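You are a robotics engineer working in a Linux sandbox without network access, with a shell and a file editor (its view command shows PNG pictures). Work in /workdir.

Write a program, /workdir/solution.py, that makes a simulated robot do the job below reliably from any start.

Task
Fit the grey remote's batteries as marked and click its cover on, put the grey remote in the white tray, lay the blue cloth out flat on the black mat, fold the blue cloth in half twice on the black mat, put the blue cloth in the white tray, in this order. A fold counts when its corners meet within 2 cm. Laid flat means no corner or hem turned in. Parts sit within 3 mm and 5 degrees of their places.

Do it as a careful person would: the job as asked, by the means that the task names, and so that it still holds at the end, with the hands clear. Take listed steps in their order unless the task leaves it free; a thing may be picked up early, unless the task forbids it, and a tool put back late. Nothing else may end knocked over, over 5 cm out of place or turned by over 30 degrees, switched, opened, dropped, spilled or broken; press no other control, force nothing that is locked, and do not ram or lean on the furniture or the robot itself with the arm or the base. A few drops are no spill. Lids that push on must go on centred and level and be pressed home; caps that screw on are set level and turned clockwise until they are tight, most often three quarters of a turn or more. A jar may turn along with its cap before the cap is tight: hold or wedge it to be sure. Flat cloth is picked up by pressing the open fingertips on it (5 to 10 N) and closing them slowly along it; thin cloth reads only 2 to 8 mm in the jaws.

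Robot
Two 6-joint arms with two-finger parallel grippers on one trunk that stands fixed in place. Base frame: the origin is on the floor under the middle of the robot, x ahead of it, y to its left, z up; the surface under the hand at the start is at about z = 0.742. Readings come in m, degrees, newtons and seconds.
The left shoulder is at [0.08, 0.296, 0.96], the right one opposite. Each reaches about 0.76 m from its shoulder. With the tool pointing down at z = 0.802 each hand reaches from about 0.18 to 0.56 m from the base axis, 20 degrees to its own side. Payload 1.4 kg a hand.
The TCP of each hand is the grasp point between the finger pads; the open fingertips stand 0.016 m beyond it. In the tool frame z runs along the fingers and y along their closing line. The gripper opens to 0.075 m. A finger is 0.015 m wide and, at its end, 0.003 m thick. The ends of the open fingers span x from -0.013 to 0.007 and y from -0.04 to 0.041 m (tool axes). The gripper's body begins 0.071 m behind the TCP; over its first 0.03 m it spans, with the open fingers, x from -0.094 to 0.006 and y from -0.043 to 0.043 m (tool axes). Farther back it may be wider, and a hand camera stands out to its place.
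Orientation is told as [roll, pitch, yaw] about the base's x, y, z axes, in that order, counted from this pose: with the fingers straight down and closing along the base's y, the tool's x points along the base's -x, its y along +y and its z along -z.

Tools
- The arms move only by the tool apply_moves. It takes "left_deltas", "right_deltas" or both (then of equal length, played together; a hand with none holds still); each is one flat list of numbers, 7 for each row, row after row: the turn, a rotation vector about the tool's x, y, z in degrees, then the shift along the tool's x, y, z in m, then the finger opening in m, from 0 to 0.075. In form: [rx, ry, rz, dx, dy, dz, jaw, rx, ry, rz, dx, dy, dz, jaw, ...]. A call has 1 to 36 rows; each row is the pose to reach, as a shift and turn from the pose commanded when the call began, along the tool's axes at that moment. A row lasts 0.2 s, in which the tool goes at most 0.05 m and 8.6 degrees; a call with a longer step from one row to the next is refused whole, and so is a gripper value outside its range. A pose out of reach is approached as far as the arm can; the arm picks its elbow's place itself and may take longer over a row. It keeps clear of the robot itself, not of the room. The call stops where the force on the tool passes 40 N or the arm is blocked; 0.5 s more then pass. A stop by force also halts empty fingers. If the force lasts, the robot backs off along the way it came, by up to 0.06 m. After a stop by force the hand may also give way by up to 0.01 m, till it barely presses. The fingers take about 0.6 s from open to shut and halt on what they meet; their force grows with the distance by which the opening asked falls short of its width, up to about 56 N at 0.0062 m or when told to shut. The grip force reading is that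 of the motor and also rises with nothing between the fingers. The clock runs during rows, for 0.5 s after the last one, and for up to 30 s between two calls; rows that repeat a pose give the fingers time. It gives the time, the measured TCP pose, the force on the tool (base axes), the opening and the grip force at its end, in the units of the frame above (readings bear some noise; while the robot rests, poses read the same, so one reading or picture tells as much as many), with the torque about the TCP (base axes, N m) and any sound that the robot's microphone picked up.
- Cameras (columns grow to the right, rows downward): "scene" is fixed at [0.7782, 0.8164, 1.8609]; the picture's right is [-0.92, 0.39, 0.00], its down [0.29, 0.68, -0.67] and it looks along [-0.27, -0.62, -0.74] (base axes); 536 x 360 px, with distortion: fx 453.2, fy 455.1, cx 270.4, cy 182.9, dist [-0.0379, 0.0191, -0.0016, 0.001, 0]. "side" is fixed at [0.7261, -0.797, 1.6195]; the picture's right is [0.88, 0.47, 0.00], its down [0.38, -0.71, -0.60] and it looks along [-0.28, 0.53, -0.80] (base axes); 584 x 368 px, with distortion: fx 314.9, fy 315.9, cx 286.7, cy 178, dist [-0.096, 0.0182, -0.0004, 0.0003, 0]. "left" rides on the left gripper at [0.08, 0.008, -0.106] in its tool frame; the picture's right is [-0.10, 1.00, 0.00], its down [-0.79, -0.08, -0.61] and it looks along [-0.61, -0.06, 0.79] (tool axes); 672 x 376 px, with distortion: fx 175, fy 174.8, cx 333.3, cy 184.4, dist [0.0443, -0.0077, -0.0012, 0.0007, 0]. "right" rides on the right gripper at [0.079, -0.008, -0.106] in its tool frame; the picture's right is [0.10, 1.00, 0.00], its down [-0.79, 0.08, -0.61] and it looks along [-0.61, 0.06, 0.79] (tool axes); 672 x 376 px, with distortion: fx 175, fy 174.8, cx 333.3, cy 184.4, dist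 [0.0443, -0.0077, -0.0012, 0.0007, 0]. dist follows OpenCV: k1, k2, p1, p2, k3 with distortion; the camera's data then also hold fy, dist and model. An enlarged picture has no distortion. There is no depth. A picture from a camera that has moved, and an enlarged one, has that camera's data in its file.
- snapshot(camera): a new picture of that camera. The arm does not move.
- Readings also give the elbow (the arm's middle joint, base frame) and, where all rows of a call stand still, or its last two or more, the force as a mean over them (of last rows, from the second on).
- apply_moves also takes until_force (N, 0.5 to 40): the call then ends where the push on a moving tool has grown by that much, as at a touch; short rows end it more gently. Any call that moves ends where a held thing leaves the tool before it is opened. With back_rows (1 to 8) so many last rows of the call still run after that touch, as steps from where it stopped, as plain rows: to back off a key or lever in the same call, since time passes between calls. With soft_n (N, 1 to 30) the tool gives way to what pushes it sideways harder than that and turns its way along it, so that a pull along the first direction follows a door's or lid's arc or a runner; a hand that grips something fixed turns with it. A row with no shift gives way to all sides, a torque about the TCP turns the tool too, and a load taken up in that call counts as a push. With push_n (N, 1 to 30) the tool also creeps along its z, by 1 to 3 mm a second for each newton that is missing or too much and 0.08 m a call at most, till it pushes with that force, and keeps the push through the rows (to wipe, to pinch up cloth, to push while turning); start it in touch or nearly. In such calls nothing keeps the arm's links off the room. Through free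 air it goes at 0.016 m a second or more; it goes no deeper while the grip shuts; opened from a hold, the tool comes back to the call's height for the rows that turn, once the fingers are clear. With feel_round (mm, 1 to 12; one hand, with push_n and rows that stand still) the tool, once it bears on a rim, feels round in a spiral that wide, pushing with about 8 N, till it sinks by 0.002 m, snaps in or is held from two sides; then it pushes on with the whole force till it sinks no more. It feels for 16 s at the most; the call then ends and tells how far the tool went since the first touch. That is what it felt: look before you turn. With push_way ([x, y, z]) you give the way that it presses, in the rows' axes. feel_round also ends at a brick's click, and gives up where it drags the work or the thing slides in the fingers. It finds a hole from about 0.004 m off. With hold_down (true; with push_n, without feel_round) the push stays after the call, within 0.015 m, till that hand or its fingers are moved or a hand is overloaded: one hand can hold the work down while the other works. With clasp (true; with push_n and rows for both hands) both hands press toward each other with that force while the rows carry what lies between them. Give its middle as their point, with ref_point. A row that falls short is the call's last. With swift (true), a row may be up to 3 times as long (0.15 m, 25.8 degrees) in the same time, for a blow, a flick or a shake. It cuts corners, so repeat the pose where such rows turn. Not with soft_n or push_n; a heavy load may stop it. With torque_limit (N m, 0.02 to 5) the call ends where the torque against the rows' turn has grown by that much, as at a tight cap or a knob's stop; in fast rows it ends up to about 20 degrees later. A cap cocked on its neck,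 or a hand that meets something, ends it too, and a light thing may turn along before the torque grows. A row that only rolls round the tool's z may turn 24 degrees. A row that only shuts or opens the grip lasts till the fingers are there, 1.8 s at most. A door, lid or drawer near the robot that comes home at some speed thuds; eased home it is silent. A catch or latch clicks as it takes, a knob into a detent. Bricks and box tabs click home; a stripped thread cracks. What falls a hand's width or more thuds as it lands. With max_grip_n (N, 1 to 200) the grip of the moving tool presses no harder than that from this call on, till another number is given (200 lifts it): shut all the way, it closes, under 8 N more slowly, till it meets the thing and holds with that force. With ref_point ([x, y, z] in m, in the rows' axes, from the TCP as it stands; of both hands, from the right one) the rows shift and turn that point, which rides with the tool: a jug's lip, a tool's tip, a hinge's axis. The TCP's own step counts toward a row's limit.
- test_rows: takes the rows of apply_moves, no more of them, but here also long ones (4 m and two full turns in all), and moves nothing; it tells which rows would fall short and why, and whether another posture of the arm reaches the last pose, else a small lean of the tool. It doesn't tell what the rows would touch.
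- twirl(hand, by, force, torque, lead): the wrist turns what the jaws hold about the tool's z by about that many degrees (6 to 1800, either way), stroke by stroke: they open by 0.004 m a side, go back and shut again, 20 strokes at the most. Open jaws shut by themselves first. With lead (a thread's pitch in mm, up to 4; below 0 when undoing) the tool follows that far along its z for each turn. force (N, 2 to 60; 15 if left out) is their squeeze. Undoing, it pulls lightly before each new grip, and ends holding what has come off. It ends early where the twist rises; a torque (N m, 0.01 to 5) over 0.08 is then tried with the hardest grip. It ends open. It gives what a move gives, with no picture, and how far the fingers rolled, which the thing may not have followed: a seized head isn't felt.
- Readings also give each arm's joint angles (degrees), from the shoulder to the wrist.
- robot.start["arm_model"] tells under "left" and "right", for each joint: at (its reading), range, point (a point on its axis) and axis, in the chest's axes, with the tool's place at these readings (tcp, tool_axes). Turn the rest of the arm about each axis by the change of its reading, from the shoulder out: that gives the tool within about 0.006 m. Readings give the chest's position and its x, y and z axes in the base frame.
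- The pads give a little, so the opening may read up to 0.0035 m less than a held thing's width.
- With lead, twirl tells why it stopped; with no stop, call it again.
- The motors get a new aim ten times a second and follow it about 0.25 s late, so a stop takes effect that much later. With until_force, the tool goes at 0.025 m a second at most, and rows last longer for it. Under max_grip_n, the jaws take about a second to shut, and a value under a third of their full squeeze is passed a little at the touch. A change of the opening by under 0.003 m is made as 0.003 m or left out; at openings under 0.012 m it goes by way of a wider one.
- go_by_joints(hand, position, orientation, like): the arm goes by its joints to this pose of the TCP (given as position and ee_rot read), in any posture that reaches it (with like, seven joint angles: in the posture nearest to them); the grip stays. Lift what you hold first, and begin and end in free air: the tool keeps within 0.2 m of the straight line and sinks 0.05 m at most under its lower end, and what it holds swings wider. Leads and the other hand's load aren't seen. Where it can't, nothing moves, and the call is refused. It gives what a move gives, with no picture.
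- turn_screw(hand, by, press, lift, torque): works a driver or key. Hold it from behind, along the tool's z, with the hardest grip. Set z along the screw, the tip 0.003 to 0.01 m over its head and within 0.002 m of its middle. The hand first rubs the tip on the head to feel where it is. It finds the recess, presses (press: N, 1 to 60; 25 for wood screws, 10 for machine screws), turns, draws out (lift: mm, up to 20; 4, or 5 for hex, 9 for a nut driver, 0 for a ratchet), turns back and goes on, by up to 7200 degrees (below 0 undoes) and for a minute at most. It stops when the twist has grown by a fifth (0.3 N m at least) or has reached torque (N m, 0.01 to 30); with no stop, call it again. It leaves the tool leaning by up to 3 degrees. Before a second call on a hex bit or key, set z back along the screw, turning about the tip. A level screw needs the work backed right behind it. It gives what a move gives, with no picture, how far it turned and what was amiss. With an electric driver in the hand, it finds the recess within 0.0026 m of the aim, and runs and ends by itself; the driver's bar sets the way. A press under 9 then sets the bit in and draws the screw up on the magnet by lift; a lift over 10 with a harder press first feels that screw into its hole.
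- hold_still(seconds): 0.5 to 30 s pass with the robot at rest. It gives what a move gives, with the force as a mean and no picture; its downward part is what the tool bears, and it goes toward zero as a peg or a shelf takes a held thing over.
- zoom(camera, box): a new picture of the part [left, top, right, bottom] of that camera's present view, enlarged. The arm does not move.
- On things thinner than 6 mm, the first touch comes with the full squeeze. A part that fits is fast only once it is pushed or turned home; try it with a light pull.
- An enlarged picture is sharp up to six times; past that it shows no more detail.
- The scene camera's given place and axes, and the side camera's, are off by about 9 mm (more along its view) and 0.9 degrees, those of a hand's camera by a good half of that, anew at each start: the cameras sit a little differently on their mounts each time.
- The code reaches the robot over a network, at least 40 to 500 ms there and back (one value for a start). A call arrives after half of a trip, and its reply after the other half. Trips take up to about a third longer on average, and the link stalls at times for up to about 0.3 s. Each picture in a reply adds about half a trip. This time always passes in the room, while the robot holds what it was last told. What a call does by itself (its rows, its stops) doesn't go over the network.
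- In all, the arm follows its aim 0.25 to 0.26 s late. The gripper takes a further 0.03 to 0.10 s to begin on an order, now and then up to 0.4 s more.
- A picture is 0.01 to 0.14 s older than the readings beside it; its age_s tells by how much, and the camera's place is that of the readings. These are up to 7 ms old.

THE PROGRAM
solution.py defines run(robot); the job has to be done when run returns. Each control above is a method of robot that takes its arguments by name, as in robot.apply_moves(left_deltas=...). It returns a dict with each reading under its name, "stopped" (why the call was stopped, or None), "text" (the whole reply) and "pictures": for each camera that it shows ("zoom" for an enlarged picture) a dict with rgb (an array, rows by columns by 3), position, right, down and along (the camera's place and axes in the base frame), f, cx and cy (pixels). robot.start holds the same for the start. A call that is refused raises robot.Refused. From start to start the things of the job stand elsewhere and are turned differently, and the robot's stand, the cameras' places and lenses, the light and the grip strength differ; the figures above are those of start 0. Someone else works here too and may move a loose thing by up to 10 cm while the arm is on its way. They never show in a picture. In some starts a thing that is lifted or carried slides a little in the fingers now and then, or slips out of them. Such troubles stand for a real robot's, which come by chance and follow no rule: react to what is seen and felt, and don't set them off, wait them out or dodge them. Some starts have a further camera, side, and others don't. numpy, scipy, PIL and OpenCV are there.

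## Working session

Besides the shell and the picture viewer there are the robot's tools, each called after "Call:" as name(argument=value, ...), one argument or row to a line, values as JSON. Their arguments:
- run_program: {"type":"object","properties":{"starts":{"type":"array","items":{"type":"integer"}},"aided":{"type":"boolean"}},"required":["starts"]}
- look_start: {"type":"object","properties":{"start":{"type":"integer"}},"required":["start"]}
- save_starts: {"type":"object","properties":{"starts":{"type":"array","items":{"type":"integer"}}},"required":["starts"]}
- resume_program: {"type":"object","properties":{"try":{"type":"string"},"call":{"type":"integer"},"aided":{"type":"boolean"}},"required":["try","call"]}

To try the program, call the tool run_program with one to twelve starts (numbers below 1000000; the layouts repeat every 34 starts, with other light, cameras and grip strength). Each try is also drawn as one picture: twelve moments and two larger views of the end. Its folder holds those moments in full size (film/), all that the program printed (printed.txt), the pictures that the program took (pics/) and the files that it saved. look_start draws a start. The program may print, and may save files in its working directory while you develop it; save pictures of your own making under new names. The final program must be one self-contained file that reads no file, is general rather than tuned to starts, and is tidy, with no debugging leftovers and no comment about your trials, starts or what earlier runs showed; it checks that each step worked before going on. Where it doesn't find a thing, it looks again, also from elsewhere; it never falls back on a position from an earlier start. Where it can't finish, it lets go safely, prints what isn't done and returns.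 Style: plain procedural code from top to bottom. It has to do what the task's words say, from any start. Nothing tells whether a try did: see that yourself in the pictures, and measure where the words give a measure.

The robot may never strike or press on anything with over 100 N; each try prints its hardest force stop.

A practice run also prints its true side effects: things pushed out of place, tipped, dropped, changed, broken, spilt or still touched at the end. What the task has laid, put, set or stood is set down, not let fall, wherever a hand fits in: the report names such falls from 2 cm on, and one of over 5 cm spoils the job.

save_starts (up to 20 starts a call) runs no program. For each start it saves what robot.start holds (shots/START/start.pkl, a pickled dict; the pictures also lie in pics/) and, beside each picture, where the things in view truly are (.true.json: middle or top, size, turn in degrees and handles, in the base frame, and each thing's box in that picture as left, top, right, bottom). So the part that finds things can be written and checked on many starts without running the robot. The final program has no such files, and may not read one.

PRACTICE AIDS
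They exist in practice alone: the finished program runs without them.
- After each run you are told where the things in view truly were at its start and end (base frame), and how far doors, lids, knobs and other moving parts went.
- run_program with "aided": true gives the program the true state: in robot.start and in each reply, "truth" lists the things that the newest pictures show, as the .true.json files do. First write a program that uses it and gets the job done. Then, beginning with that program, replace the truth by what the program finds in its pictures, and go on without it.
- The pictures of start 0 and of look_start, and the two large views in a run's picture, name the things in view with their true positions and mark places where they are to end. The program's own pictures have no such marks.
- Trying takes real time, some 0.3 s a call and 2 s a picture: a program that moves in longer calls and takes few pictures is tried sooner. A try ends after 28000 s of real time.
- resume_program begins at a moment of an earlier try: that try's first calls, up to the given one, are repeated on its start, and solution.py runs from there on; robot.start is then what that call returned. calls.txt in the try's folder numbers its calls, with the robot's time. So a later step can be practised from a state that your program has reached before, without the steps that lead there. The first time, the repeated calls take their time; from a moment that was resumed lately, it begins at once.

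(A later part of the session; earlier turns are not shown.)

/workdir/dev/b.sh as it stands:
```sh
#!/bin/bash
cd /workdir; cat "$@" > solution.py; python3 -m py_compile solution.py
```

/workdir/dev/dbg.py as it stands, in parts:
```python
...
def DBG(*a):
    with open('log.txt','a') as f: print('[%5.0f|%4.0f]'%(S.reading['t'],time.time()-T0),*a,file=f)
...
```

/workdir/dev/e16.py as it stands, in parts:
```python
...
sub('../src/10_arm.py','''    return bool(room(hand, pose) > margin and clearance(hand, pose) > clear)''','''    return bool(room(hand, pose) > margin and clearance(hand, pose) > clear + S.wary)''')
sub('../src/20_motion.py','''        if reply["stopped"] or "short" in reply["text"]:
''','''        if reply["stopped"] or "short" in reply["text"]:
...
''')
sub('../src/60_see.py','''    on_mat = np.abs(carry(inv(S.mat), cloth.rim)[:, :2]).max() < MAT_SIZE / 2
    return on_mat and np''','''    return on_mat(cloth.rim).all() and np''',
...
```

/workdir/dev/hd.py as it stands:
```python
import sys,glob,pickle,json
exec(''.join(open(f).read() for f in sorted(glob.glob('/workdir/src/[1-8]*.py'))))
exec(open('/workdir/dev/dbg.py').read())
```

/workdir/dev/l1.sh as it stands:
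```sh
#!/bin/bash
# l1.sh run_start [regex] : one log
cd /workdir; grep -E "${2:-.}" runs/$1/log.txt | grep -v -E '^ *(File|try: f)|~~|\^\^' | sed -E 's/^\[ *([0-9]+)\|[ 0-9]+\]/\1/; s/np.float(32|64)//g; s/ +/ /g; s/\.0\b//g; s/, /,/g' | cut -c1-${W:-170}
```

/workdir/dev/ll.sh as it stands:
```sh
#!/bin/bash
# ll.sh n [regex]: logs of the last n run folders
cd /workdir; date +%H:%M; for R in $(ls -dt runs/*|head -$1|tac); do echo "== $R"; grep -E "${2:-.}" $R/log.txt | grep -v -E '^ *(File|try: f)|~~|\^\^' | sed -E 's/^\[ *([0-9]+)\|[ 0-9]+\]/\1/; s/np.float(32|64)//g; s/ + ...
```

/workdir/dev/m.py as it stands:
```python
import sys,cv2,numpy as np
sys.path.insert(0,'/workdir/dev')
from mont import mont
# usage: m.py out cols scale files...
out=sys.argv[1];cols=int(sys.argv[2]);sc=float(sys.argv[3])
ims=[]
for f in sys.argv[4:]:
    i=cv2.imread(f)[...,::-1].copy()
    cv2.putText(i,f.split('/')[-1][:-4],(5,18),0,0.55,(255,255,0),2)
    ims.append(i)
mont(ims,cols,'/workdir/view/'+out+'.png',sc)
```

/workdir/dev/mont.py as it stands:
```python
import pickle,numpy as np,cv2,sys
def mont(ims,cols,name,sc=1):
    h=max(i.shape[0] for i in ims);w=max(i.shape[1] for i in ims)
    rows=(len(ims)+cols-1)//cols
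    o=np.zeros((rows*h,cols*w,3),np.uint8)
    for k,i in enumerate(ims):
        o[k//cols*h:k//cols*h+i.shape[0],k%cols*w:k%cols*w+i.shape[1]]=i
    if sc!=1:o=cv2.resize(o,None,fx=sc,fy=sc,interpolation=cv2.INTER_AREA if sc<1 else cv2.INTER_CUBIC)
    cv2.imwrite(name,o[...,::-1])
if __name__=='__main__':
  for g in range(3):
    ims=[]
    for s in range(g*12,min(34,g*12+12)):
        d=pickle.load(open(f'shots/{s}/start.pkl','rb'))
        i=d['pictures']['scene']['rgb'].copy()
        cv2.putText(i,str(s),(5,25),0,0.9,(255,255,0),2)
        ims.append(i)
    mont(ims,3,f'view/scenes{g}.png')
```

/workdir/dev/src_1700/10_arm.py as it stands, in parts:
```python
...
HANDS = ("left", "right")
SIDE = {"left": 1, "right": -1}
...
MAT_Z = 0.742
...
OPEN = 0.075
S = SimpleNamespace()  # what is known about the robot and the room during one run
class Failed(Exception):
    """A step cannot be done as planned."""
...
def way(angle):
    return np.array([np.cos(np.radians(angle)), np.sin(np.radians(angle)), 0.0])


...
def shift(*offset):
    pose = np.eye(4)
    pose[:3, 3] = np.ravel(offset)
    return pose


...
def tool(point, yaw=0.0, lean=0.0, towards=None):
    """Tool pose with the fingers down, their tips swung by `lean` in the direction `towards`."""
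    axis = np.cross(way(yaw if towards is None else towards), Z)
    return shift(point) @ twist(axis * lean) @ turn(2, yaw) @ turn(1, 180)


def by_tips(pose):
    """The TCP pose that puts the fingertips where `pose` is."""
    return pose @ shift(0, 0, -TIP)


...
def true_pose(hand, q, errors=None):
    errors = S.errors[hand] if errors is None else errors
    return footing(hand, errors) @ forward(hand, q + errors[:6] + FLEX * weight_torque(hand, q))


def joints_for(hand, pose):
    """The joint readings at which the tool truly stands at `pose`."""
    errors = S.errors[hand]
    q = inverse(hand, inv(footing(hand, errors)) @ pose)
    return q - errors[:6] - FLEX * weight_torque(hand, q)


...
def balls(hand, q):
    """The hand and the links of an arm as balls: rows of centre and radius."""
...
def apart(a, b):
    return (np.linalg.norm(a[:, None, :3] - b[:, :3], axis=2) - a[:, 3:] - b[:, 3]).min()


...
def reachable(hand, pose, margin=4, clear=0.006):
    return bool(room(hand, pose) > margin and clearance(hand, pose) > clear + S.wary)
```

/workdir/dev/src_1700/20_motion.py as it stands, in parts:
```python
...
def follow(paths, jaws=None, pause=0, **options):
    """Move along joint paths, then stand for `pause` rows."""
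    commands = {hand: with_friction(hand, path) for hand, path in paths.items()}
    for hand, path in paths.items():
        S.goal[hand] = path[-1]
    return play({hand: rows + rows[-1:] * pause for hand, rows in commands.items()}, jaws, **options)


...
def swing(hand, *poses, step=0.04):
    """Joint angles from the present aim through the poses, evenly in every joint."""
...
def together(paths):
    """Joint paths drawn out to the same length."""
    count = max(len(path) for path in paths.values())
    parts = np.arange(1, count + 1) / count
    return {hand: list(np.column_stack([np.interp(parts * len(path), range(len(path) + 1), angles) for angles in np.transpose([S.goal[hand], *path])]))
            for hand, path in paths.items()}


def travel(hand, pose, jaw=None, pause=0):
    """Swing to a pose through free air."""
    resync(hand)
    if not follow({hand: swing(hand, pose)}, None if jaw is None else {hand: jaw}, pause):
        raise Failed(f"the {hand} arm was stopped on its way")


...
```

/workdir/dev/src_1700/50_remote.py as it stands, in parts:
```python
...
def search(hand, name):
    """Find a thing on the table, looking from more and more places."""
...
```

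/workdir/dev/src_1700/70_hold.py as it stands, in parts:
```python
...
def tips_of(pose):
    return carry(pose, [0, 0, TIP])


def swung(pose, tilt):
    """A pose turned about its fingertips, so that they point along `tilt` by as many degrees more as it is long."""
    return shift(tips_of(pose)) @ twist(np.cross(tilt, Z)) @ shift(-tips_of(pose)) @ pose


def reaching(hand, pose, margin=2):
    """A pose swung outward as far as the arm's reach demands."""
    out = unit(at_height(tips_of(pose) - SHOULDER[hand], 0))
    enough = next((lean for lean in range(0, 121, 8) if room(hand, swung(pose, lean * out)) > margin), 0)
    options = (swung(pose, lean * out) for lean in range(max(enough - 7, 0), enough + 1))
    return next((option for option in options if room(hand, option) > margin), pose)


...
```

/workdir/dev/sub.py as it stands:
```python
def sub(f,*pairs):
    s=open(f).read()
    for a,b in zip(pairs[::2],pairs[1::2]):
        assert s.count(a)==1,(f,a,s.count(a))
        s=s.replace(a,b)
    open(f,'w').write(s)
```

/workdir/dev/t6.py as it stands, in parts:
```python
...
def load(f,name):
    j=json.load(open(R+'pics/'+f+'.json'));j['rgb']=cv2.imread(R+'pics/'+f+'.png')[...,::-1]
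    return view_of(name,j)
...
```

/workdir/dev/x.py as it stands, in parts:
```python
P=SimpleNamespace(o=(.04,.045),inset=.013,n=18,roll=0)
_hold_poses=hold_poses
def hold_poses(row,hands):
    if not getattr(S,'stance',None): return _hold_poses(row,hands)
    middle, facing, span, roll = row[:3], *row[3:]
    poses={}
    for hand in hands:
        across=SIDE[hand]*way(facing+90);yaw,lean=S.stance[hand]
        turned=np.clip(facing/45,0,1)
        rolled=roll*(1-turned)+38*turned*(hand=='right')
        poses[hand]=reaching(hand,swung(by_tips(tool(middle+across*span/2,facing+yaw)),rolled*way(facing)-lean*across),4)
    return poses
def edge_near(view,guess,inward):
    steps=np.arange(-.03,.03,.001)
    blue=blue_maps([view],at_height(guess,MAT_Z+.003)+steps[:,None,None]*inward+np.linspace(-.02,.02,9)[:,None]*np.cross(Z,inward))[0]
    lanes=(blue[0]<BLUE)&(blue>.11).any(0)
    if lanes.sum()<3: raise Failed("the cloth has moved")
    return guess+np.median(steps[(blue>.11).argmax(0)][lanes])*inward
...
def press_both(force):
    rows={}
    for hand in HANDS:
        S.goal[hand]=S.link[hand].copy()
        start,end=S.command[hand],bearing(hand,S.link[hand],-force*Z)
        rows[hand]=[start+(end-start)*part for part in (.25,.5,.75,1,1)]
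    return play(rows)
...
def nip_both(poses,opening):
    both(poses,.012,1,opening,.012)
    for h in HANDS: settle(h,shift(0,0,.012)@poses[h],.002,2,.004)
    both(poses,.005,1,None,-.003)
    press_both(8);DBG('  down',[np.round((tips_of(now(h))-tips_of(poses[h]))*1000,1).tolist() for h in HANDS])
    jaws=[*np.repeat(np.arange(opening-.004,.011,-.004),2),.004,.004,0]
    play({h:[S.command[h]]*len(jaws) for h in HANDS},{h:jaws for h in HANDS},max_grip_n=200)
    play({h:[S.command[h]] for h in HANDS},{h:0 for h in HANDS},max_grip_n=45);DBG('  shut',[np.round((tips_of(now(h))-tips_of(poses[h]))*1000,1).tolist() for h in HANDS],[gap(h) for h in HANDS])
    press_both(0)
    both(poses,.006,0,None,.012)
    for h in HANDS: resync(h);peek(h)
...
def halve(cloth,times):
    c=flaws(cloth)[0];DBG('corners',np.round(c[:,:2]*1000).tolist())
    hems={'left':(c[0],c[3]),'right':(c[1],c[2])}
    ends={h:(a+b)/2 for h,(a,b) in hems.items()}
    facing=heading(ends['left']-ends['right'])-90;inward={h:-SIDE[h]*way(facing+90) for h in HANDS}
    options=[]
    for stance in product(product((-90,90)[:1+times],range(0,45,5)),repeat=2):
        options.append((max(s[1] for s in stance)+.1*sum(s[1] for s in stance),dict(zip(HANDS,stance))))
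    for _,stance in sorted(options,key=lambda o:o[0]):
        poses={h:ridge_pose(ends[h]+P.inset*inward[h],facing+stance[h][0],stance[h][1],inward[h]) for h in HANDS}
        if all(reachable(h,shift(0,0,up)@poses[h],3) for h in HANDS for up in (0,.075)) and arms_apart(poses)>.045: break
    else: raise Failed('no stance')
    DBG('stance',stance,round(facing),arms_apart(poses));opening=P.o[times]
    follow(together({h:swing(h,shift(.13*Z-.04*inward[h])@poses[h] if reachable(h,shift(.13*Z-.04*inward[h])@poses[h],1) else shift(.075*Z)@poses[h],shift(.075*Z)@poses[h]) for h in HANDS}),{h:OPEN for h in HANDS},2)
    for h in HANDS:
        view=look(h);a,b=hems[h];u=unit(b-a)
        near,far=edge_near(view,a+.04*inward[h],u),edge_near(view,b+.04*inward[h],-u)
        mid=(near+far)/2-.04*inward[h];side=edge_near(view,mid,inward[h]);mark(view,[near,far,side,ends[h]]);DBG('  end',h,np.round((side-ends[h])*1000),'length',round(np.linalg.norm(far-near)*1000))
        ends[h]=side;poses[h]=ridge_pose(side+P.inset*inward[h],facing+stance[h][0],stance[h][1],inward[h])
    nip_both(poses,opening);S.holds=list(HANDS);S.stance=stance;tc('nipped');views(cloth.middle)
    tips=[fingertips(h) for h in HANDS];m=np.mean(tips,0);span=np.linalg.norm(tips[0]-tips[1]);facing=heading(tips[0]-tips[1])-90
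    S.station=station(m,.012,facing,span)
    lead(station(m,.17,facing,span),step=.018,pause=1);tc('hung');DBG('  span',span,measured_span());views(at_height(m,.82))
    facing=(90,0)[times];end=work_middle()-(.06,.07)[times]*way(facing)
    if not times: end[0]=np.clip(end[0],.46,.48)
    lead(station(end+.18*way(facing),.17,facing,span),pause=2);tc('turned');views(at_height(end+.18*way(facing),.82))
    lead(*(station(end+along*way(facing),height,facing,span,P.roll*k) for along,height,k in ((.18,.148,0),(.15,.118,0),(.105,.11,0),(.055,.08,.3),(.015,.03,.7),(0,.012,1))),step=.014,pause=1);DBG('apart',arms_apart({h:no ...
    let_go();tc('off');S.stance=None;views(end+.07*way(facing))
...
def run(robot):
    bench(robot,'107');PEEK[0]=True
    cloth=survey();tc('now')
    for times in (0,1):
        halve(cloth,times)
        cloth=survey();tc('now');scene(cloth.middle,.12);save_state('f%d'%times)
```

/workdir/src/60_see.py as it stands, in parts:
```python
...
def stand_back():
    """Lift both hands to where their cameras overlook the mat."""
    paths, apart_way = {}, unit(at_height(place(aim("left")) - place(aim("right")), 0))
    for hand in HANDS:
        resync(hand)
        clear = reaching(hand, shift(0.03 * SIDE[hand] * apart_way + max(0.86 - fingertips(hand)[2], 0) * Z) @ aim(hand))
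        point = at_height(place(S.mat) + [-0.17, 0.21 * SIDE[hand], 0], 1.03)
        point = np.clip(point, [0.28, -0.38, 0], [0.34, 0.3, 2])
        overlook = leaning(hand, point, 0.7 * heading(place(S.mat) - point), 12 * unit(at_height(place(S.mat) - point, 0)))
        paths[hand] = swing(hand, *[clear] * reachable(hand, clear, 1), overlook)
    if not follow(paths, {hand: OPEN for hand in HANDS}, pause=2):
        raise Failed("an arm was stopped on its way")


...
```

View /workdir/view/a.png

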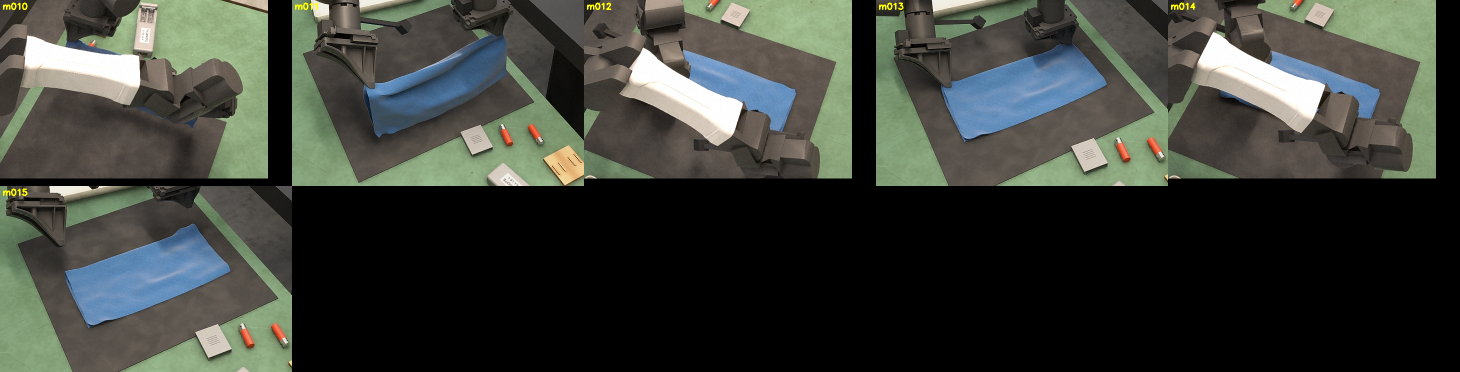

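```bash
cd /workdir; python3 - <<'E'
import sys;sys.path.insert(0,'dev')
from sub import sub
sub('src/60_see.py','''    if not follow(paths, {hand: OPEN for hand in HANDS}, pause=2):
        raise Failed("an arm was stopped on its way")
''','''    if not follow(in_turn(paths), {hand: OPEN for hand in HANDS}, pause=2):
        raise Failed("an arm was stopped on its way")
''')
sub('src/20_motion.py','''def travel(hand''','''def in_turn(paths):
    """Joint paths for both arms, one of which sets off later if that keeps them farther apart."""
    def nearest(option):
        rows = range(0, max(map(len, option.values())), 2)
        return min(apart(*(np.vstack(balls(hand, path[min(k, len(path) - 1)])) for hand, path in option.items())) for k in rows)

    options = [{**paths, hand: [S.goal[hand]] * wait + paths[hand]} for wait in (0, 5, 12) for hand in HANDS]
    return max(options[1:], key=lambda option: min(nearest(option), 0.07))


def travel(hand''')
sub('dev/x.py',"follow(together({h:swing(h,shift(.13*Z-.04*inward[h])@poses[h] if reachable(h,shift(.13*Z-.04*inward[h])@poses[h],1) else shift(.075*Z)@poses[h],shift(.075*Z)@poses[h]) for h in HANDS})","follow(together({h:swing(h,shift(.075*Z)@poses[h]) for h in HANDS})")
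E
dev/b.sh src/[1-9]*.py dev/dbg.py dev/x.py
```

```text
(no output)
```

Call:
resume_program(
  try="107_start71",
  call=230,
  aided=true,
)

```text
start 71: the program ran to its end; ended at 415 s after 45 calls; force stops 0; side effects: none; picture: runs/111_start71/film.png
truly, at the start (base frame, m): grey remote middle [0.436, 0.326, 0.751], turned -77.0 degrees; red battery middle [0.387, 0.179, 0.747], turned -101.0 degrees; red battery middle [0.33, 0.211, 0.747], turned 83.0 degrees; battery cover middle [0.448, 0.161, 0.747], turned 85.0 degrees; white tray top [0.464, -0.469, 0.744], turned -98.0 degrees; blue cloth middle [0.659, 0.265, 0.759], its own corners [[0.579, 0.303, 0.741], [0.588, 0.209, 0.741], [0.729, 0.256, 0.741], [0.651, 0.355, 0.741]], 25% lying open; black mat top [0.486, -0.08, 0.742], turned -90.0 degrees; battery rest middle [0.319, 0.3, 0.745], turned -90.0 degrees
truly, at the end (base frame, m): grey remote middle [0.436, 0.326, 0.751], turned -77.0 degrees; red battery middle [0.387, 0.179, 0.747], turned -101.0 degrees; red battery middle [0.33, 0.211, 0.747], turned 83.0 degrees; battery cover middle [0.448, 0.161, 0.747], turned 85.0 degrees; white tray top [0.464, -0.469, 0.744], turned -98.0 degrees; blue cloth middle [0.482, -0.052, 0.745], its own corners [[0.329, 0.036, 0.743], [0.324, -0.001, 0.745], [0.638, 0.02, 0.743], [0.638, 0.016, 0.752]], 52% lying open; black mat top [0.486, -0.08, 0.742], turned -90.0 degrees; white tray middle [0.464, -0.469, 0.752], turned -98.0 degrees
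```

```bash
cd /workdir; W=220 dev/ll.sh 1 | tail -n +10; R=$(ls -dt runs/*|head -1); python3 dev/m.py a 5 0.5 $R/s001.png $(ls $R/m0{16,17,18,19,2?,3?}.png 2>/dev/null)
```

```text
379 >> 17 left tool
383 shut [[1.4,-1.5,-0.8],[-0.3,-0.1,-0.8]] [0.0022,0.0022]
388 nipped [[628,96,1],[368,117,1],[332,-195,6],[611,-208,7]] open 0.89 top 31 d [261,279,305,314,406,415]
391 hung [[506,102,21],[510,106,57],[474,-198,32],[494,-202,36]] open 0.11 top 192 d [21,36,302,305,307,309]
391 span 0.2876191818964921 0.2823111844756916
397 turned [[332,65,14],[329,69,47],[635,60,34],[639,80,39]] open 0.13 top 185 d [21,33,304,306,308,310]
404 apart 0.06960021157211391
404 placed [[330,39,1],[325,2,3],[639,23,1],[640,20,10]] open 0.5 top 28 d [10,37,309,311,315,316]
413 off [[330,39,1],[325,2,3],[639,24,1],[639,20,10]] open 0.52 top 17 d [10,37,309,310,315,315]
413 >> 45 MEET
415 Traceback (most recent call last):
 cloth=survey();tc('now');scene(cloth.middle,.12);save_state('f%d'%times)
 stand_back()
 raise Failed("an arm was stopped on its way")
<run_path>.Failed: an arm was stopped on its way
```

```bash
cd /workdir; R=$(ls -dt runs/*|head -1); tail -3 $R/calls.txt | cut -c1-600; grep -n "apart\|>>" $R/log.txt; python3 - <<E
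import pickle,cv2,numpy as np
exec(open('/workdir/dev/hd.py').read())
cl,tcs,t,m,views=pickle.load(open('$R/s001.sv','rb'))
ims=[v.rgb[...,::-1] for v in views]
for v in views: cv2.imwrite('/tmp/v_%s.png'%v.name,v.rgb[...,::-1])
E
python3 dev/m.py a 3 0.9 /tmp/v_*.png $R/m002.png $R/m004.png
```

```text
273 413.0 s zoom
274 413.2 s zoom
275 414.6 s apply_moves
8:[  379|  33]    >> 17 left tool
14:[  404| 106] apart 0.06960021157211391
17:[  413| 135]    >> 45 MEET
```

View /workdir/view/a.png

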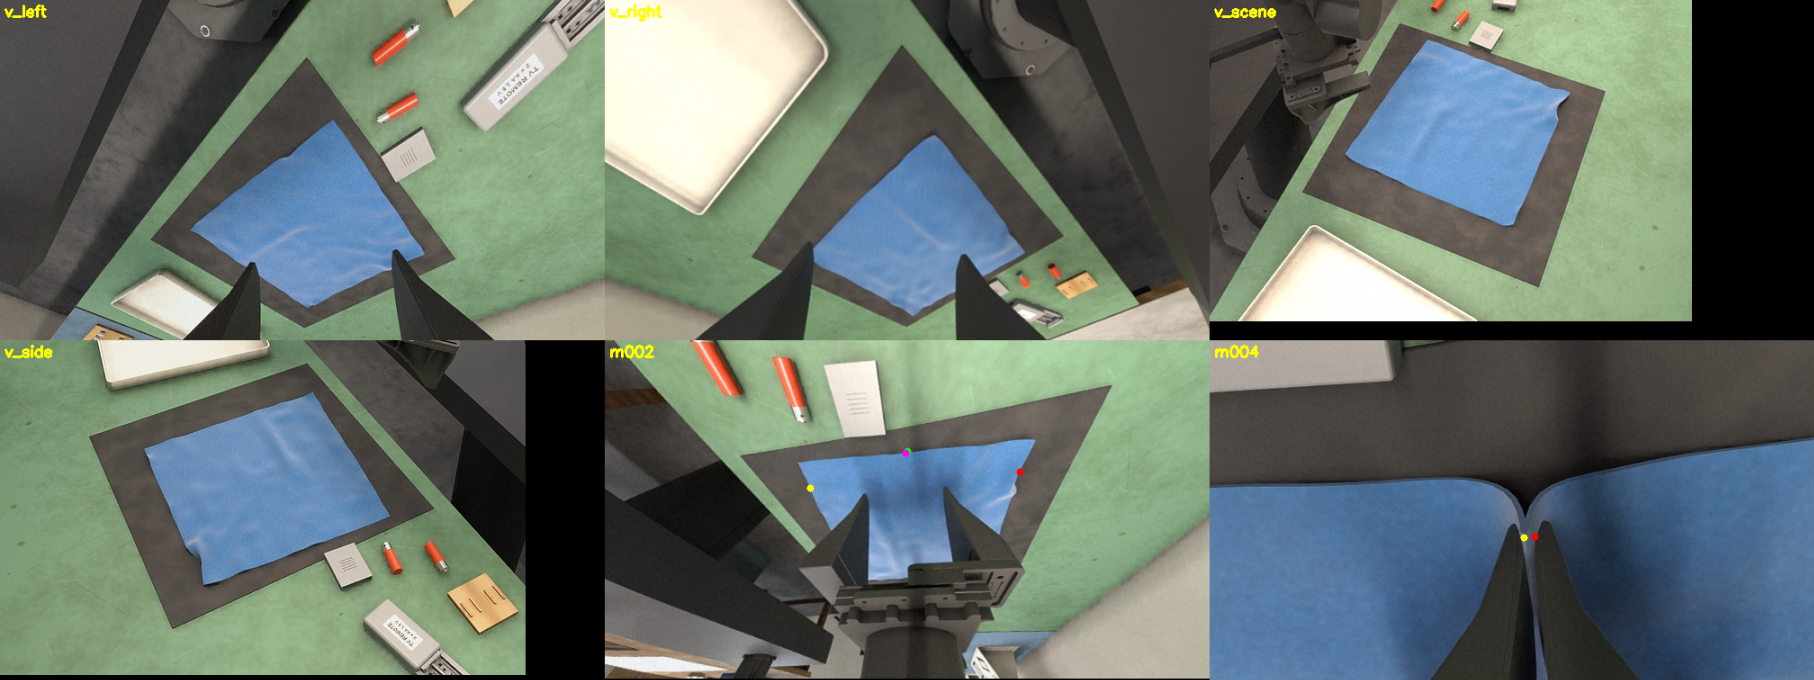

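```bash
cd /workdir; python3 - <<'E'
import re,glob
for d in sorted(glob.glob('runs/107_start*')):
    L=open(d+'/log.txt').read().split('\n');o=[]
    for l in L:
        m=re.match(r'\[ *(\d+)\|[ \d]+\] *(.*)',l)
        if not m: continue
        x=m[2]
        dd=re.search(r'open (\S+) top (\d+) d \[(.*)\]',x)
        if dd and x.startswith(('now','smoothed')) and float(dd[1])>.86: o.append('%s%s/%s[%s]'%(x[0],dd[1][1:],dd[2],','.join(dd[3].split(', ')[:3])))
        elif x.startswith('toward'): o.append('T'+x.split()[1])
        elif x.startswith('STATE fold0'): o.append('**')
    s=' '.join(o);print(d[-2:],' || '.join(p[-150:] for p in s.split('**')[:-1]))
E
```

```text
60 T1 T1 T-1 T1 n.87/28[275,286,296] s.91/24[291,294,297] n.91/24[291,294,297] s.92/24[293,294,297] n.92/24[293,294,297]  ||  n.93/21[283,294,311] n.93/21[279,294,309] n.93/20[278,294,308] n.93/20[278,294,308]  ||  n.92/20[277,294,308] n.93/20[276,294,309] n.92/25[268,294,304] n.92/25[268,294,304] T-1 n.98/16[294,301,311] 
61 87/23[223,259,296] T1 n.89/25[243,263,294] s.9/23[256,258,298] n.9/23[256,258,298] T-1 n.93/19[283,290,294] s.92/16[284,284,297] n.92/16[284,284,297] 
62 T1 T-1 n.91/23[214,280,296] T1 n.97/16[299,306,309] s.99/15[306,309,314] s.99/10[313,314,314] n.99/10[313,314,314] 
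63 T1 T1 T-1 T1 n.97/17[291,295,300] s.96/17[284,293,302] s.96/15[285,304,309] n.96/15[285,304,309] s.97/14[285,306,307] n.97/14[285,306,307] 
64 T-1 T1 T-1 T1 n.89/31[275,284,289] s.88/30[279,290,292] n.88/30[279,290,292] T1 n.91/25[288,292,302]  || n.91/21[286,291,298] n.9/22[280,291,300] T-1 n.96/20[265,291,296] n.96/21[275,296,308] s.96/22[277,295,300] s.96/16[298,300,308] n.96/16[298,300,308]  ||  T1 n.97/18[302,305,309] 
65 T-1 T1 T-1 T1 T-1 n.9/26[252,297,305] s.9/26[256,297,308] n.9/26[256,297,308] s.9/29[264,289,299] n.9/29[264,289,299] T1 n.95/17[284,292,296] 
66 n.93/24[270,283,308] T1 n.94/26[283,288,291] s.96/19[296,296,299] s.96/14[295,295,297] n.96/14[295,295,297] s.96/18[285,287,302] n.96/18[285,287,302] 
67 T-1 T1 T1 n.94/17[296,299,306] s.93/17[300,303,305] n.93/17[300,303,305] 
68 s.94/26[265,285,291] s.88/23[251,256,296] n.88/23[251,256,296] s.88/22[251,256,296] s.88/24[251,252,295] n.88/24[251,252,295] T1 n.96/16[302,306,308]  ||  T1 T-1 n.92/19[288,301,303] 
69 T1 T1 T-1 n.94/19[292,303,311] s.97/15[302,304,314] n.97/15[302,304,314]  || s.87/27[245,269,273] s.94/18[245,273,291] n.94/18[245,273,291] T-1 n.92/35[271,291,297] s.9/33[283,285,291] s.93/15[290,297,299] n.93/15[290,297,299] 
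70 T1 T-1 T1 n.96/14[302,303,310]  || 9/29[283,301,303] n.9/29[283,301,303] T-1 n.96/15[294,298,304] n.96/15[294,298,304] T1 n.92/19[291,301,302] s.91/19[289,301,306] n.91/19[289,301,306] 
71 T1 T-1 n.97/16[293,301,306] s.97/16[293,301,310] s.95/16[280,296,310] n.95/16[280,296,310]  || .96/18[290,300,304] n.96/18[290,300,304] T-1 n.96/18[281,295,302] s.96/18[281,295,302] s.97/17[291,295,307] s.97/14[288,294,308] n.97/14[288,294,308] 
```

```bash
cd /workdir; cat > dev/t22.py <<'E'
exec(open('/workdir/dev/hd.py').read())
S.__dict__.update(pickle.load(open('/workdir/runs/107_start71/stowed.pkl','rb')));S.wary=0;S.unsure=set()
mid=np.array([.48,-.14,MAT_Z+.072])
for h in HANDS:
    S.goal[h]=joints_for(h,reaching(h,swung(by_tips(tool(mid+SIDE[h]*way(180)*.143,0)),38*(h=='right')*Y),4))
def follow(paths,*a,**k):
    n=max(map(len,paths.values()));print({h:len(p) for h,p in paths.items()})
    for k in range(n):
        q={h:p[min(k,len(p)-1)] for h,p in paths.items()}
        A,B=(np.vstack(balls(h,q[h])) for h in HANDS);d=np.linalg.norm(A[:,None,:3]-B[:,:3],axis=2)-A[:,3:]-B[:,3]
        print(k,round(d.min()*1000),np.unravel_index(d.argmin(),d.shape),[np.round(tips_of(true_pose(h,q[h]))*1000) for h in HANDS])
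    return True
stand_back()
E
OMP_NUM_THREADS=1 python3 dev/t22.py; grep -rh -A3 "meet the other" runs/111_start71/printed.txt | head
```

```text
{'left': 11, 'right': 13}
0 74 (np.int64(14), np.int64(26)) [array([ 322., -140.,  837.]), array([ 639., -140.,  836.])]
1 74 (np.int64(1), np.int64(26)) [array([ 307., -139.,  860.]), array([ 653., -141.,  860.])]
2 98 (np.int64(1), np.int64(27)) [array([ 320., -112.,  887.]), array([ 639., -152.,  884.])]
3 123 (np.int64(1), np.int64(27)) [array([330., -83., 912.]), array([ 620., -164.,  906.])]
4 151 (np.int64(1), np.int64(28)) [array([336., -53., 936.]), array([ 598., -176.,  928.])]
5 173 (np.int64(0), np.int64(6)) [array([340., -21., 957.]), array([ 572., -189.,  948.])]
6 187 (np.int64(0), np.int64(6)) [array([341.,  10., 976.]), array([ 542., -202.,  966.])]
7 209 (np.int64(0), np.int64(6)) [array([339.,  42., 994.]), array([ 509., -216.,  982.])]
8 233 (np.int64(0), np.int64(2)) [array([ 335.,   74., 1008.]), array([ 474., -230.,  997.])]
9 254 (np.int64(0), np.int64(2)) [array([ 327.,  104., 1020.]), array([ 437., -244., 1009.])]
10 278 (np.int64(0), np.int64(2)) [array([ 318.,  134., 1030.]), array([ 398., -258., 1018.])]
11 276 (np.int64(0), np.int64(2)) [array([ 318.,  134., 1030.]), array([ 358., -272., 1025.])]
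12 280 (np.int64(0), np.int64(2)) [array([ 318.,  134., 1030.]), array([ 318., -286., 1030.])]
```

```bash
cd /workdir; cp dev/src_1700/20_motion.py src/; python3 - <<'E'
import sys;sys.path.insert(0,'dev')
from sub import sub
sub('src/60_see.py','in_turn(paths)','paths','shift(0.03 * SIDE[hand] * apart_way +','shift(0.03 * SIDE[hand] * (apart_way + Y) +')
sub('dev/x.py',"38*turned*(hand=='right')","turned*(35 if hand=='right' else -12)",
"mid=(near+far)/2-.04*inward[h];","mid=((near+far)/2 if times else near+.155*u)-.04*inward[h];",
"near,far=edge_near(view,a+.04*inward[h],u)","near,far=edge_near(view,a+.04*inward[h],u)")
E
dev/b.sh src/[1-9]*.py dev/dbg.py dev/x.py
```

```text
(no output)
```

Call:
resume_program(
  try="107_start71",
  call=230,
  aided=true,
)

```text
start 71: the program ran to its end; ended at 459 s after 90 calls; force stops 0; side effects: none; picture: runs/112_start71/film.png
truly, at the start (base frame, m): grey remote middle [0.436, 0.326, 0.751], turned -77.0 degrees; red battery middle [0.387, 0.179, 0.747], turned -101.0 degrees; red battery middle [0.33, 0.211, 0.747], turned 83.0 degrees; battery cover middle [0.448, 0.161, 0.747], turned 85.0 degrees; white tray top [0.464, -0.469, 0.744], turned -98.0 degrees; blue cloth middle [0.659, 0.265, 0.759], its own corners [[0.579, 0.303, 0.741], [0.588, 0.209, 0.741], [0.729, 0.256, 0.741], [0.651, 0.355, 0.741]], 25% lying open; black mat top [0.486, -0.08, 0.742], turned -90.0 degrees; battery rest middle [0.319, 0.3, 0.745], turned -90.0 degrees
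truly, at the end (base frame, m): grey remote middle [0.436, 0.326, 0.751], turned -77.0 degrees; red battery middle [0.387, 0.179, 0.747], turned -101.0 degrees; red battery middle [0.33, 0.211, 0.747], turned 83.0 degrees; battery cover middle [0.448, 0.161, 0.747], turned 85.0 degrees; white tray top [0.464, -0.469, 0.744], turned -98.0 degrees; blue cloth middle [0.479, -0.093, 0.755], its own corners [[0.534, -0.015, 0.758], [0.487, -0.158, 0.743], [0.554, -0.09, 0.756], [0.536, 0.004, 0.77]], 29% lying open; black mat top [0.486, -0.08, 0.742], turned -90.0 degrees; battery rest middle [0.319, 0.3, 0.745], turned -90.0 degrees; white tray middle [0.464, -0.469, 0.752], turned -98.0 degrees
```

```bash
cd /workdir; W=220 dev/ll.sh 1 | tail -n +6; R=$(ls -dt runs/*|head -1); python3 dev/m.py a 5 0.55 $(ls $R/m0{17,18,19,2?,3?}.png 2>/dev/null)
```

```text
364 stance {'left': (-90,0),'right': (-90,0)} -4 0.07333999921664046
371 end left [10. -1. 0.] length 294
371 end right [-1. -1. 0.] length 315
377 down [[-0.3,-1.8,-2.7],[-0.7,-1,-2.4]]
377 >> 15 left tool
380 shut [[1.3,-2.1,-0.5],[1,-0.1,-0.7]] [0.0022,0.0022]
385 nipped [[624,97,2],[359,117,1],[328,-196,8],[607,-209,7]] open 0.89 top 31 d [266,279,307,315,410,417]
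389 hung [[516,105,35],[512,98,34],[457,-204,34],[478,-198,34]] open 0.09 top 189 d [8,22,298,306,307,315]
389 span 0.28649976870061944 0.28494920054574047
395 turned [[321,53,37],[325,51,35],[635,43,26],[628,65,30]] open 0.12 top 189 d [5,23,303,307,310,314]
401 apart 0.08170391250152986
401 placed [[324,23,1],[327,9,4],[642,25,1],[633,21,11]] open 0.5 top 29 d [14,15,306,309,315,318]
410 off [[324,23,1],[327,9,5],[642,25,1],[633,22,11]] open 0.52 top 16 d [14,15,306,309,315,318]
414 SURVEY 16 area 0.52 [(0,96,2),(1,90,3),(2,92,3),(3,90,2)]
414 now [[324,23,1],[327,9,5],[642,25,1],[633,22,11]] open 0.52 top 16 d [14,15,306,309,315,318]
414 STATE f0 call 49
414 corners [[321,26],[325,-123],[641,-131],[642,30]]
414 stance {'left': (-90,25),'right': (-90,30)} 1 0.05108454122170916
420 end left [2. 2. 0.] length 322
420 end right [ 1. -4. 0.] length 317
427 down [[-1,-0,-2.1],[-1.6,-0.1,-3.3]]
427 >> 56 left tool
431 shut [[-0.4,-0.8,-0.4],[8.1,4.7,7.2]] [0.0019,0.0019]
435 nipped [[347,20,1],[328,1,8],[638,16,1],[611,22,9]] open 0.46 top 34 d [28,29,264,284,291,310]
439 hung [[478,15,29],[424,-75,4],[557,-64,1],[506,16,35]] open 0.16 top 183 d [29,100,108,114,126,133]
439 span 0.12852112698801815 0.12607465304683976
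442 turned [[598,0,28],[489,-154,3],[558,-73,10],[623,12,41]] open 0.15 top 184 d [31,86,107,112,191,217]
448 apart 0.05495739913333508
448 placed [[535,-11,17],[489,-154,1],[556,-86,15],[536,8,28]] open 0.26 top 60 d [22,78,96,97,151,171]
452 off [[536,-11,16],[489,-154,1],[556,-86,14],[537,8,28]] open 0.29 top 51 d [23,78,96,97,151,171]
458 SURVEY 32 area 0.28 [(0,150,4),(1,115,3),(2,100,3),(3,90,4),(4,116,4),(5,65,4)]
458 now [[536,-11,16],[489,-154,1],[556,-86,14],[537,8,28]] open 0.29 top 51 d [23,78,96,97,151,171]
458 STATE f1 call 90
```

View /workdir/view/a.png

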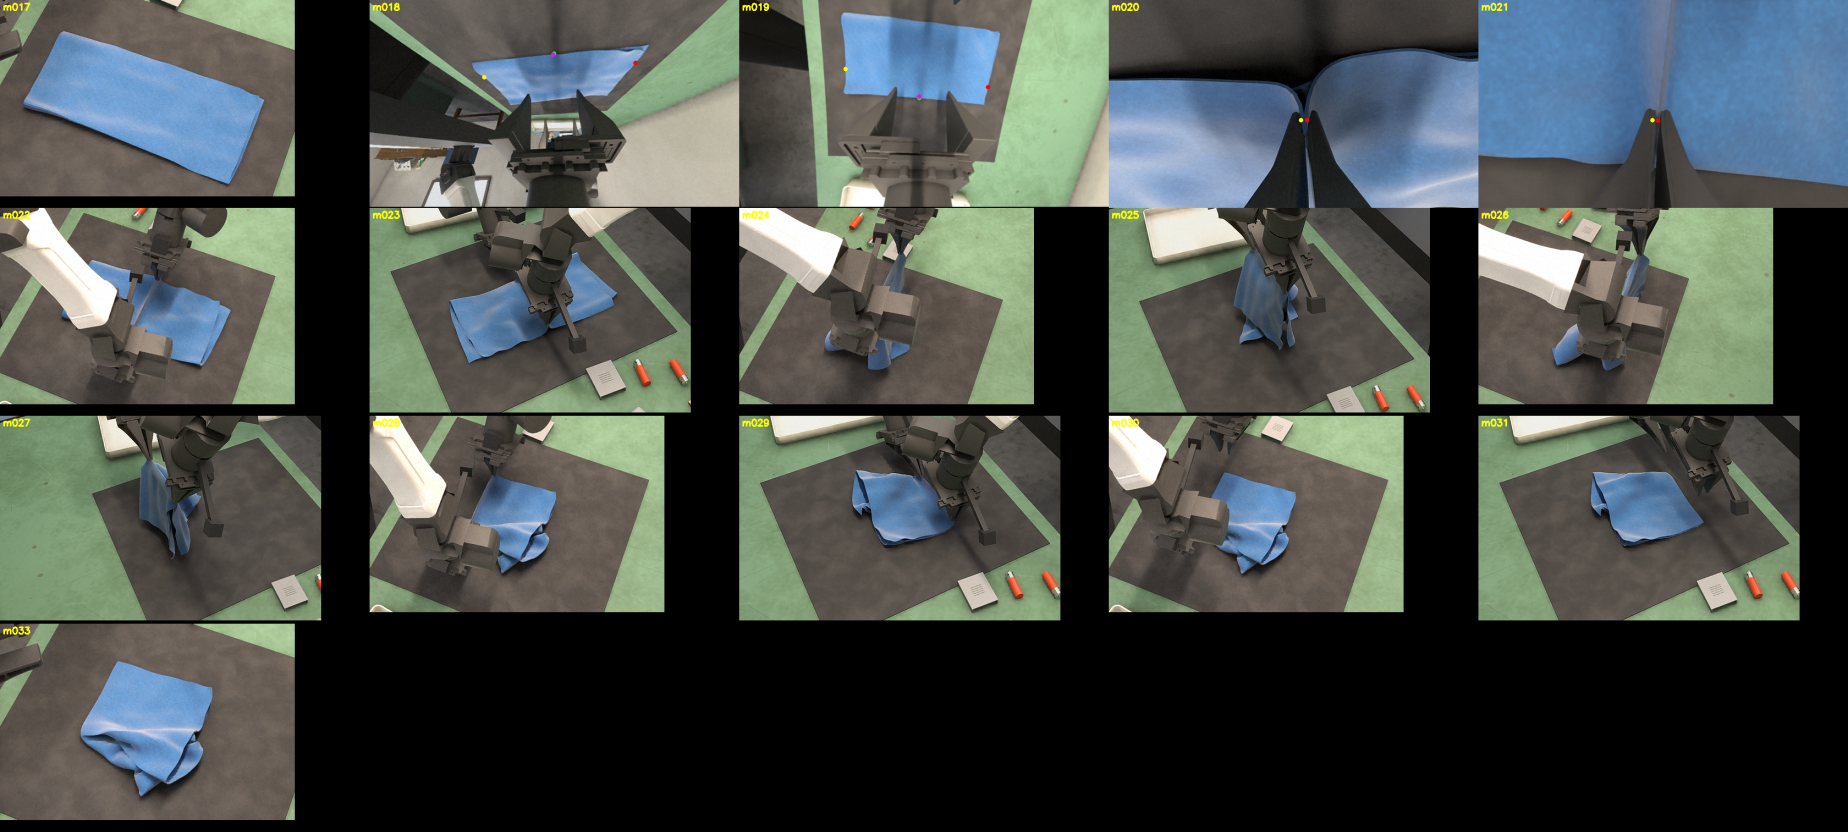

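```bash
cd /workdir; W=200 dev/l1.sh 098_start22; grep -n -A32 "^def nip" runs/098_start22/solution.py
```

```text
916 SURVEY 1 area 0.50 [(0,90,4),(1,94,1),(2,103,3),(3,98,2)]
916 now [[385,101,11],[346,-199,15],[341,-201,1],[376,100,12]] open 0.49 top 20 d [9,15,300,302,303,305]
916 tips [[ 371. 95. 744.]
 [ 344. -202. 744.]
 [ 496. -212. 744.]
 [ 509. 94. 744.]]
934 >> 19 left tool
949 nip right 0.045 gap 0.0021 in 0 up -2
949 met [-1. 0. -4.]
949 nipped [[378,91,3],[358,-195,13],[350,-196,1],[388,98,12]] open 0.47 top 32 d [14,15,287,288,294,297]
958 apart 0.06135722061464659 0.04451907944088007
975 nip left 0.045 gap 0.0104 in 0 up -4
975 met [-1. -2. -5.]
975 nipped [[369,72,1],[353,-174,15],[349,-186,1],[389,82,11]] open 0.43 top 42 d [19,24,247,258,259,271]
979 apart 0.05321087374389229
979 hung [[370,-31,40],[363,-81,60],[341,-65,47],[384,-48,32]] open 0.09 top 196 d [23,30,45,48,49,54]
984 apart 0.05388863740962217
984 mid [[365,-34,4],[367,-116,1],[355,-59,4],[385,-42,3]] open 0.18 top 120 d [22,27,34,58,76,82]
988 apart 0.06365408385848745
988 placed [[367,-59,3],[367,-116,1],[345,-79,10],[386,-62,12]] open 0.25 top 44 d [21,31,44,44,57,58]
998 off [[367,-59,2],[367,-116,1],[345,-80,11],[385,-62,11]] open 0.27 top 38 d [20,32,43,44,57,58]
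1002 SURVEY 13 area 0.25 [(0,85,5),(1,84,3),(2,134,1),(3,132,2),(4,67,4)]
1002 now [[367,-59,2],[367,-116,1],[345,-80,11],[385,-62,11]] open 0.27 top 38 d [20,32,43,44,57,58]
1746:def nip(hand, pose, opening, inward=np.zeros(3), layers=1):
1747-    """Press the open fingertips on the table, close them slowly along it and lift what they have caught a little.
1748-
1749-    The finger on the side `inward` pins the layers where it is, and the hand rolls so that the other one stays down
1750-    on the table and takes them all along. Returns where the fingertips met, or None if they are empty."""
1751-    def closed_to(jaw, up=0.0):
1752-        roll = np.degrees(np.arctan(LAYER * (layers - 1) / max(jaw + 0.003, 0.016)))
1753-        return reaching(hand, shift(inward * (opening - jaw) / 2 + up * Z) @ swung(pose, roll * inward))
1754-
1755-    glide(hand, closed_to(opening, 0.06), opening)
1756-    go(hand, closed_to(opening, 0.012), step=0.012, pause=1)
1757-    settle(hand, closed_to(opening, 0.012), 0.002, 2, 0.004)
1758-    if np.linalg.norm((tips_of(now(hand)) - tips_of(pose))[:2]) > 0.012:
1759-        raise Failed(f"the {hand} hand cannot get at the cloth")
1760-    go(hand, closed_to(opening, -0.003), step=0.005, pause=1); peek(hand)
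1761-    press(hand, 8)
1762-    push = bearing(hand, S.link[hand], 3.2 * inward - 8 * Z) - joints_for(hand, closed_to(opening))
1763-    for _ in range(3):
1764-        jaws = [*np.arange(gap(hand) - 0.005, 0.008, -0.005), 0]
1765-        if play({hand: [joints_for(hand, closed_to(jaw)) + push for jaw in jaws]}, {hand: jaws}, max_grip_n=200):
1766-            break
1767-    grip(hand, 0, max_grip_n=45); off = (place(now(hand)) - place(closed_to(0))) * 1000
1768-    met = tips_of(now(hand))
1769-    press(hand, 0)
1770-    go(hand, closed_to(0, 0.012), step=0.006)
1771-    resync(hand); peek(hand); DBG('  nip', hand, opening, 'gap', gap(hand), 'in %.0f up %.0f' % (off @ inward, off[2]))
1772-    return met if gap(hand) > 0.0008 else None
1773-
1774-
1775-def above(hand, pose, subject, height=0.075):
1776-    """A pose above a pinch from which the camera also sees the point `subject`."""
1777-    backward = unit(at_height(pose[:3, 0], 0))
1778-    return reaching(hand, shift(height * Z + max((subject - tips_of(pose)) @ backward - 0.012, 0) * backward) @ pose)
```

```bash
cd /workdir; python3 - <<'E'
import sys;sys.path.insert(0,'dev')
from sub import sub
sub('dev/x.py',"press_both(8);","press_both(P.f);","P=SimpleNamespace(","P=SimpleNamespace(f=16,","for times in (0,1):","for times in (1,):",
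"max_grip_n=200)\n","max_grip_n=200);DBG('  F',[S.reading[h+'_contact_force'] for h in HANDS])\n",
"    jaws=[","    DBG('  F',[S.reading[h+'_contact_force'] for h in HANDS])\n    jaws=[")
E
sed -n '277,281p' runs/112_start71/calls.txt; dev/b.sh src/[1-9]*.py dev/dbg.py dev/x.py
```

```text
277 414.3 s zoom
278 414.7 s snapshot
279 414.9 s zoom
280 420.0 s apply_moves
281 420.1 s snapshot
```

Call:
resume_program(
  try="112_start71",
  call=279,
  aided=true,
)

```text
start 71: the program ran to its end; ended at 467 s after 50 calls; force stops 0; side effects: none; picture: runs/113_start71/film.png
truly, at the start (base frame, m): grey remote middle [0.436, 0.326, 0.751], turned -77.0 degrees; red battery middle [0.387, 0.179, 0.747], turned -101.0 degrees; red battery middle [0.33, 0.211, 0.747], turned 83.0 degrees; battery cover middle [0.448, 0.161, 0.747], turned 85.0 degrees; white tray top [0.464, -0.469, 0.744], turned -98.0 degrees; blue cloth middle [0.659, 0.265, 0.759], its own corners [[0.579, 0.303, 0.741], [0.588, 0.209, 0.741], [0.729, 0.256, 0.741], [0.651, 0.355, 0.741]], 25% lying open; black mat top [0.486, -0.08, 0.742], turned -90.0 degrees; battery rest middle [0.319, 0.3, 0.745], turned -90.0 degrees
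truly, at the end (base frame, m): grey remote middle [0.436, 0.326, 0.751], turned -77.0 degrees; red battery middle [0.387, 0.179, 0.747], turned -101.0 degrees; red battery middle [0.33, 0.211, 0.747], turned 83.0 degrees; battery cover middle [0.448, 0.161, 0.747], turned 85.0 degrees; white tray top [0.464, -0.469, 0.744], turned -98.0 degrees; blue cloth middle [0.485, -0.093, 0.755], its own corners [[0.54, 0.011, 0.743], [0.516, -0.104, 0.743], [0.557, -0.051, 0.743], [0.545, 0.001, 0.75]], 29% lying open; black mat top [0.486, -0.08, 0.742], turned -90.0 degrees; battery rest middle [0.319, 0.3, 0.745], turned -90.0 degrees; white tray middle [0.464, -0.469, 0.752], turned -98.0 degrees
```

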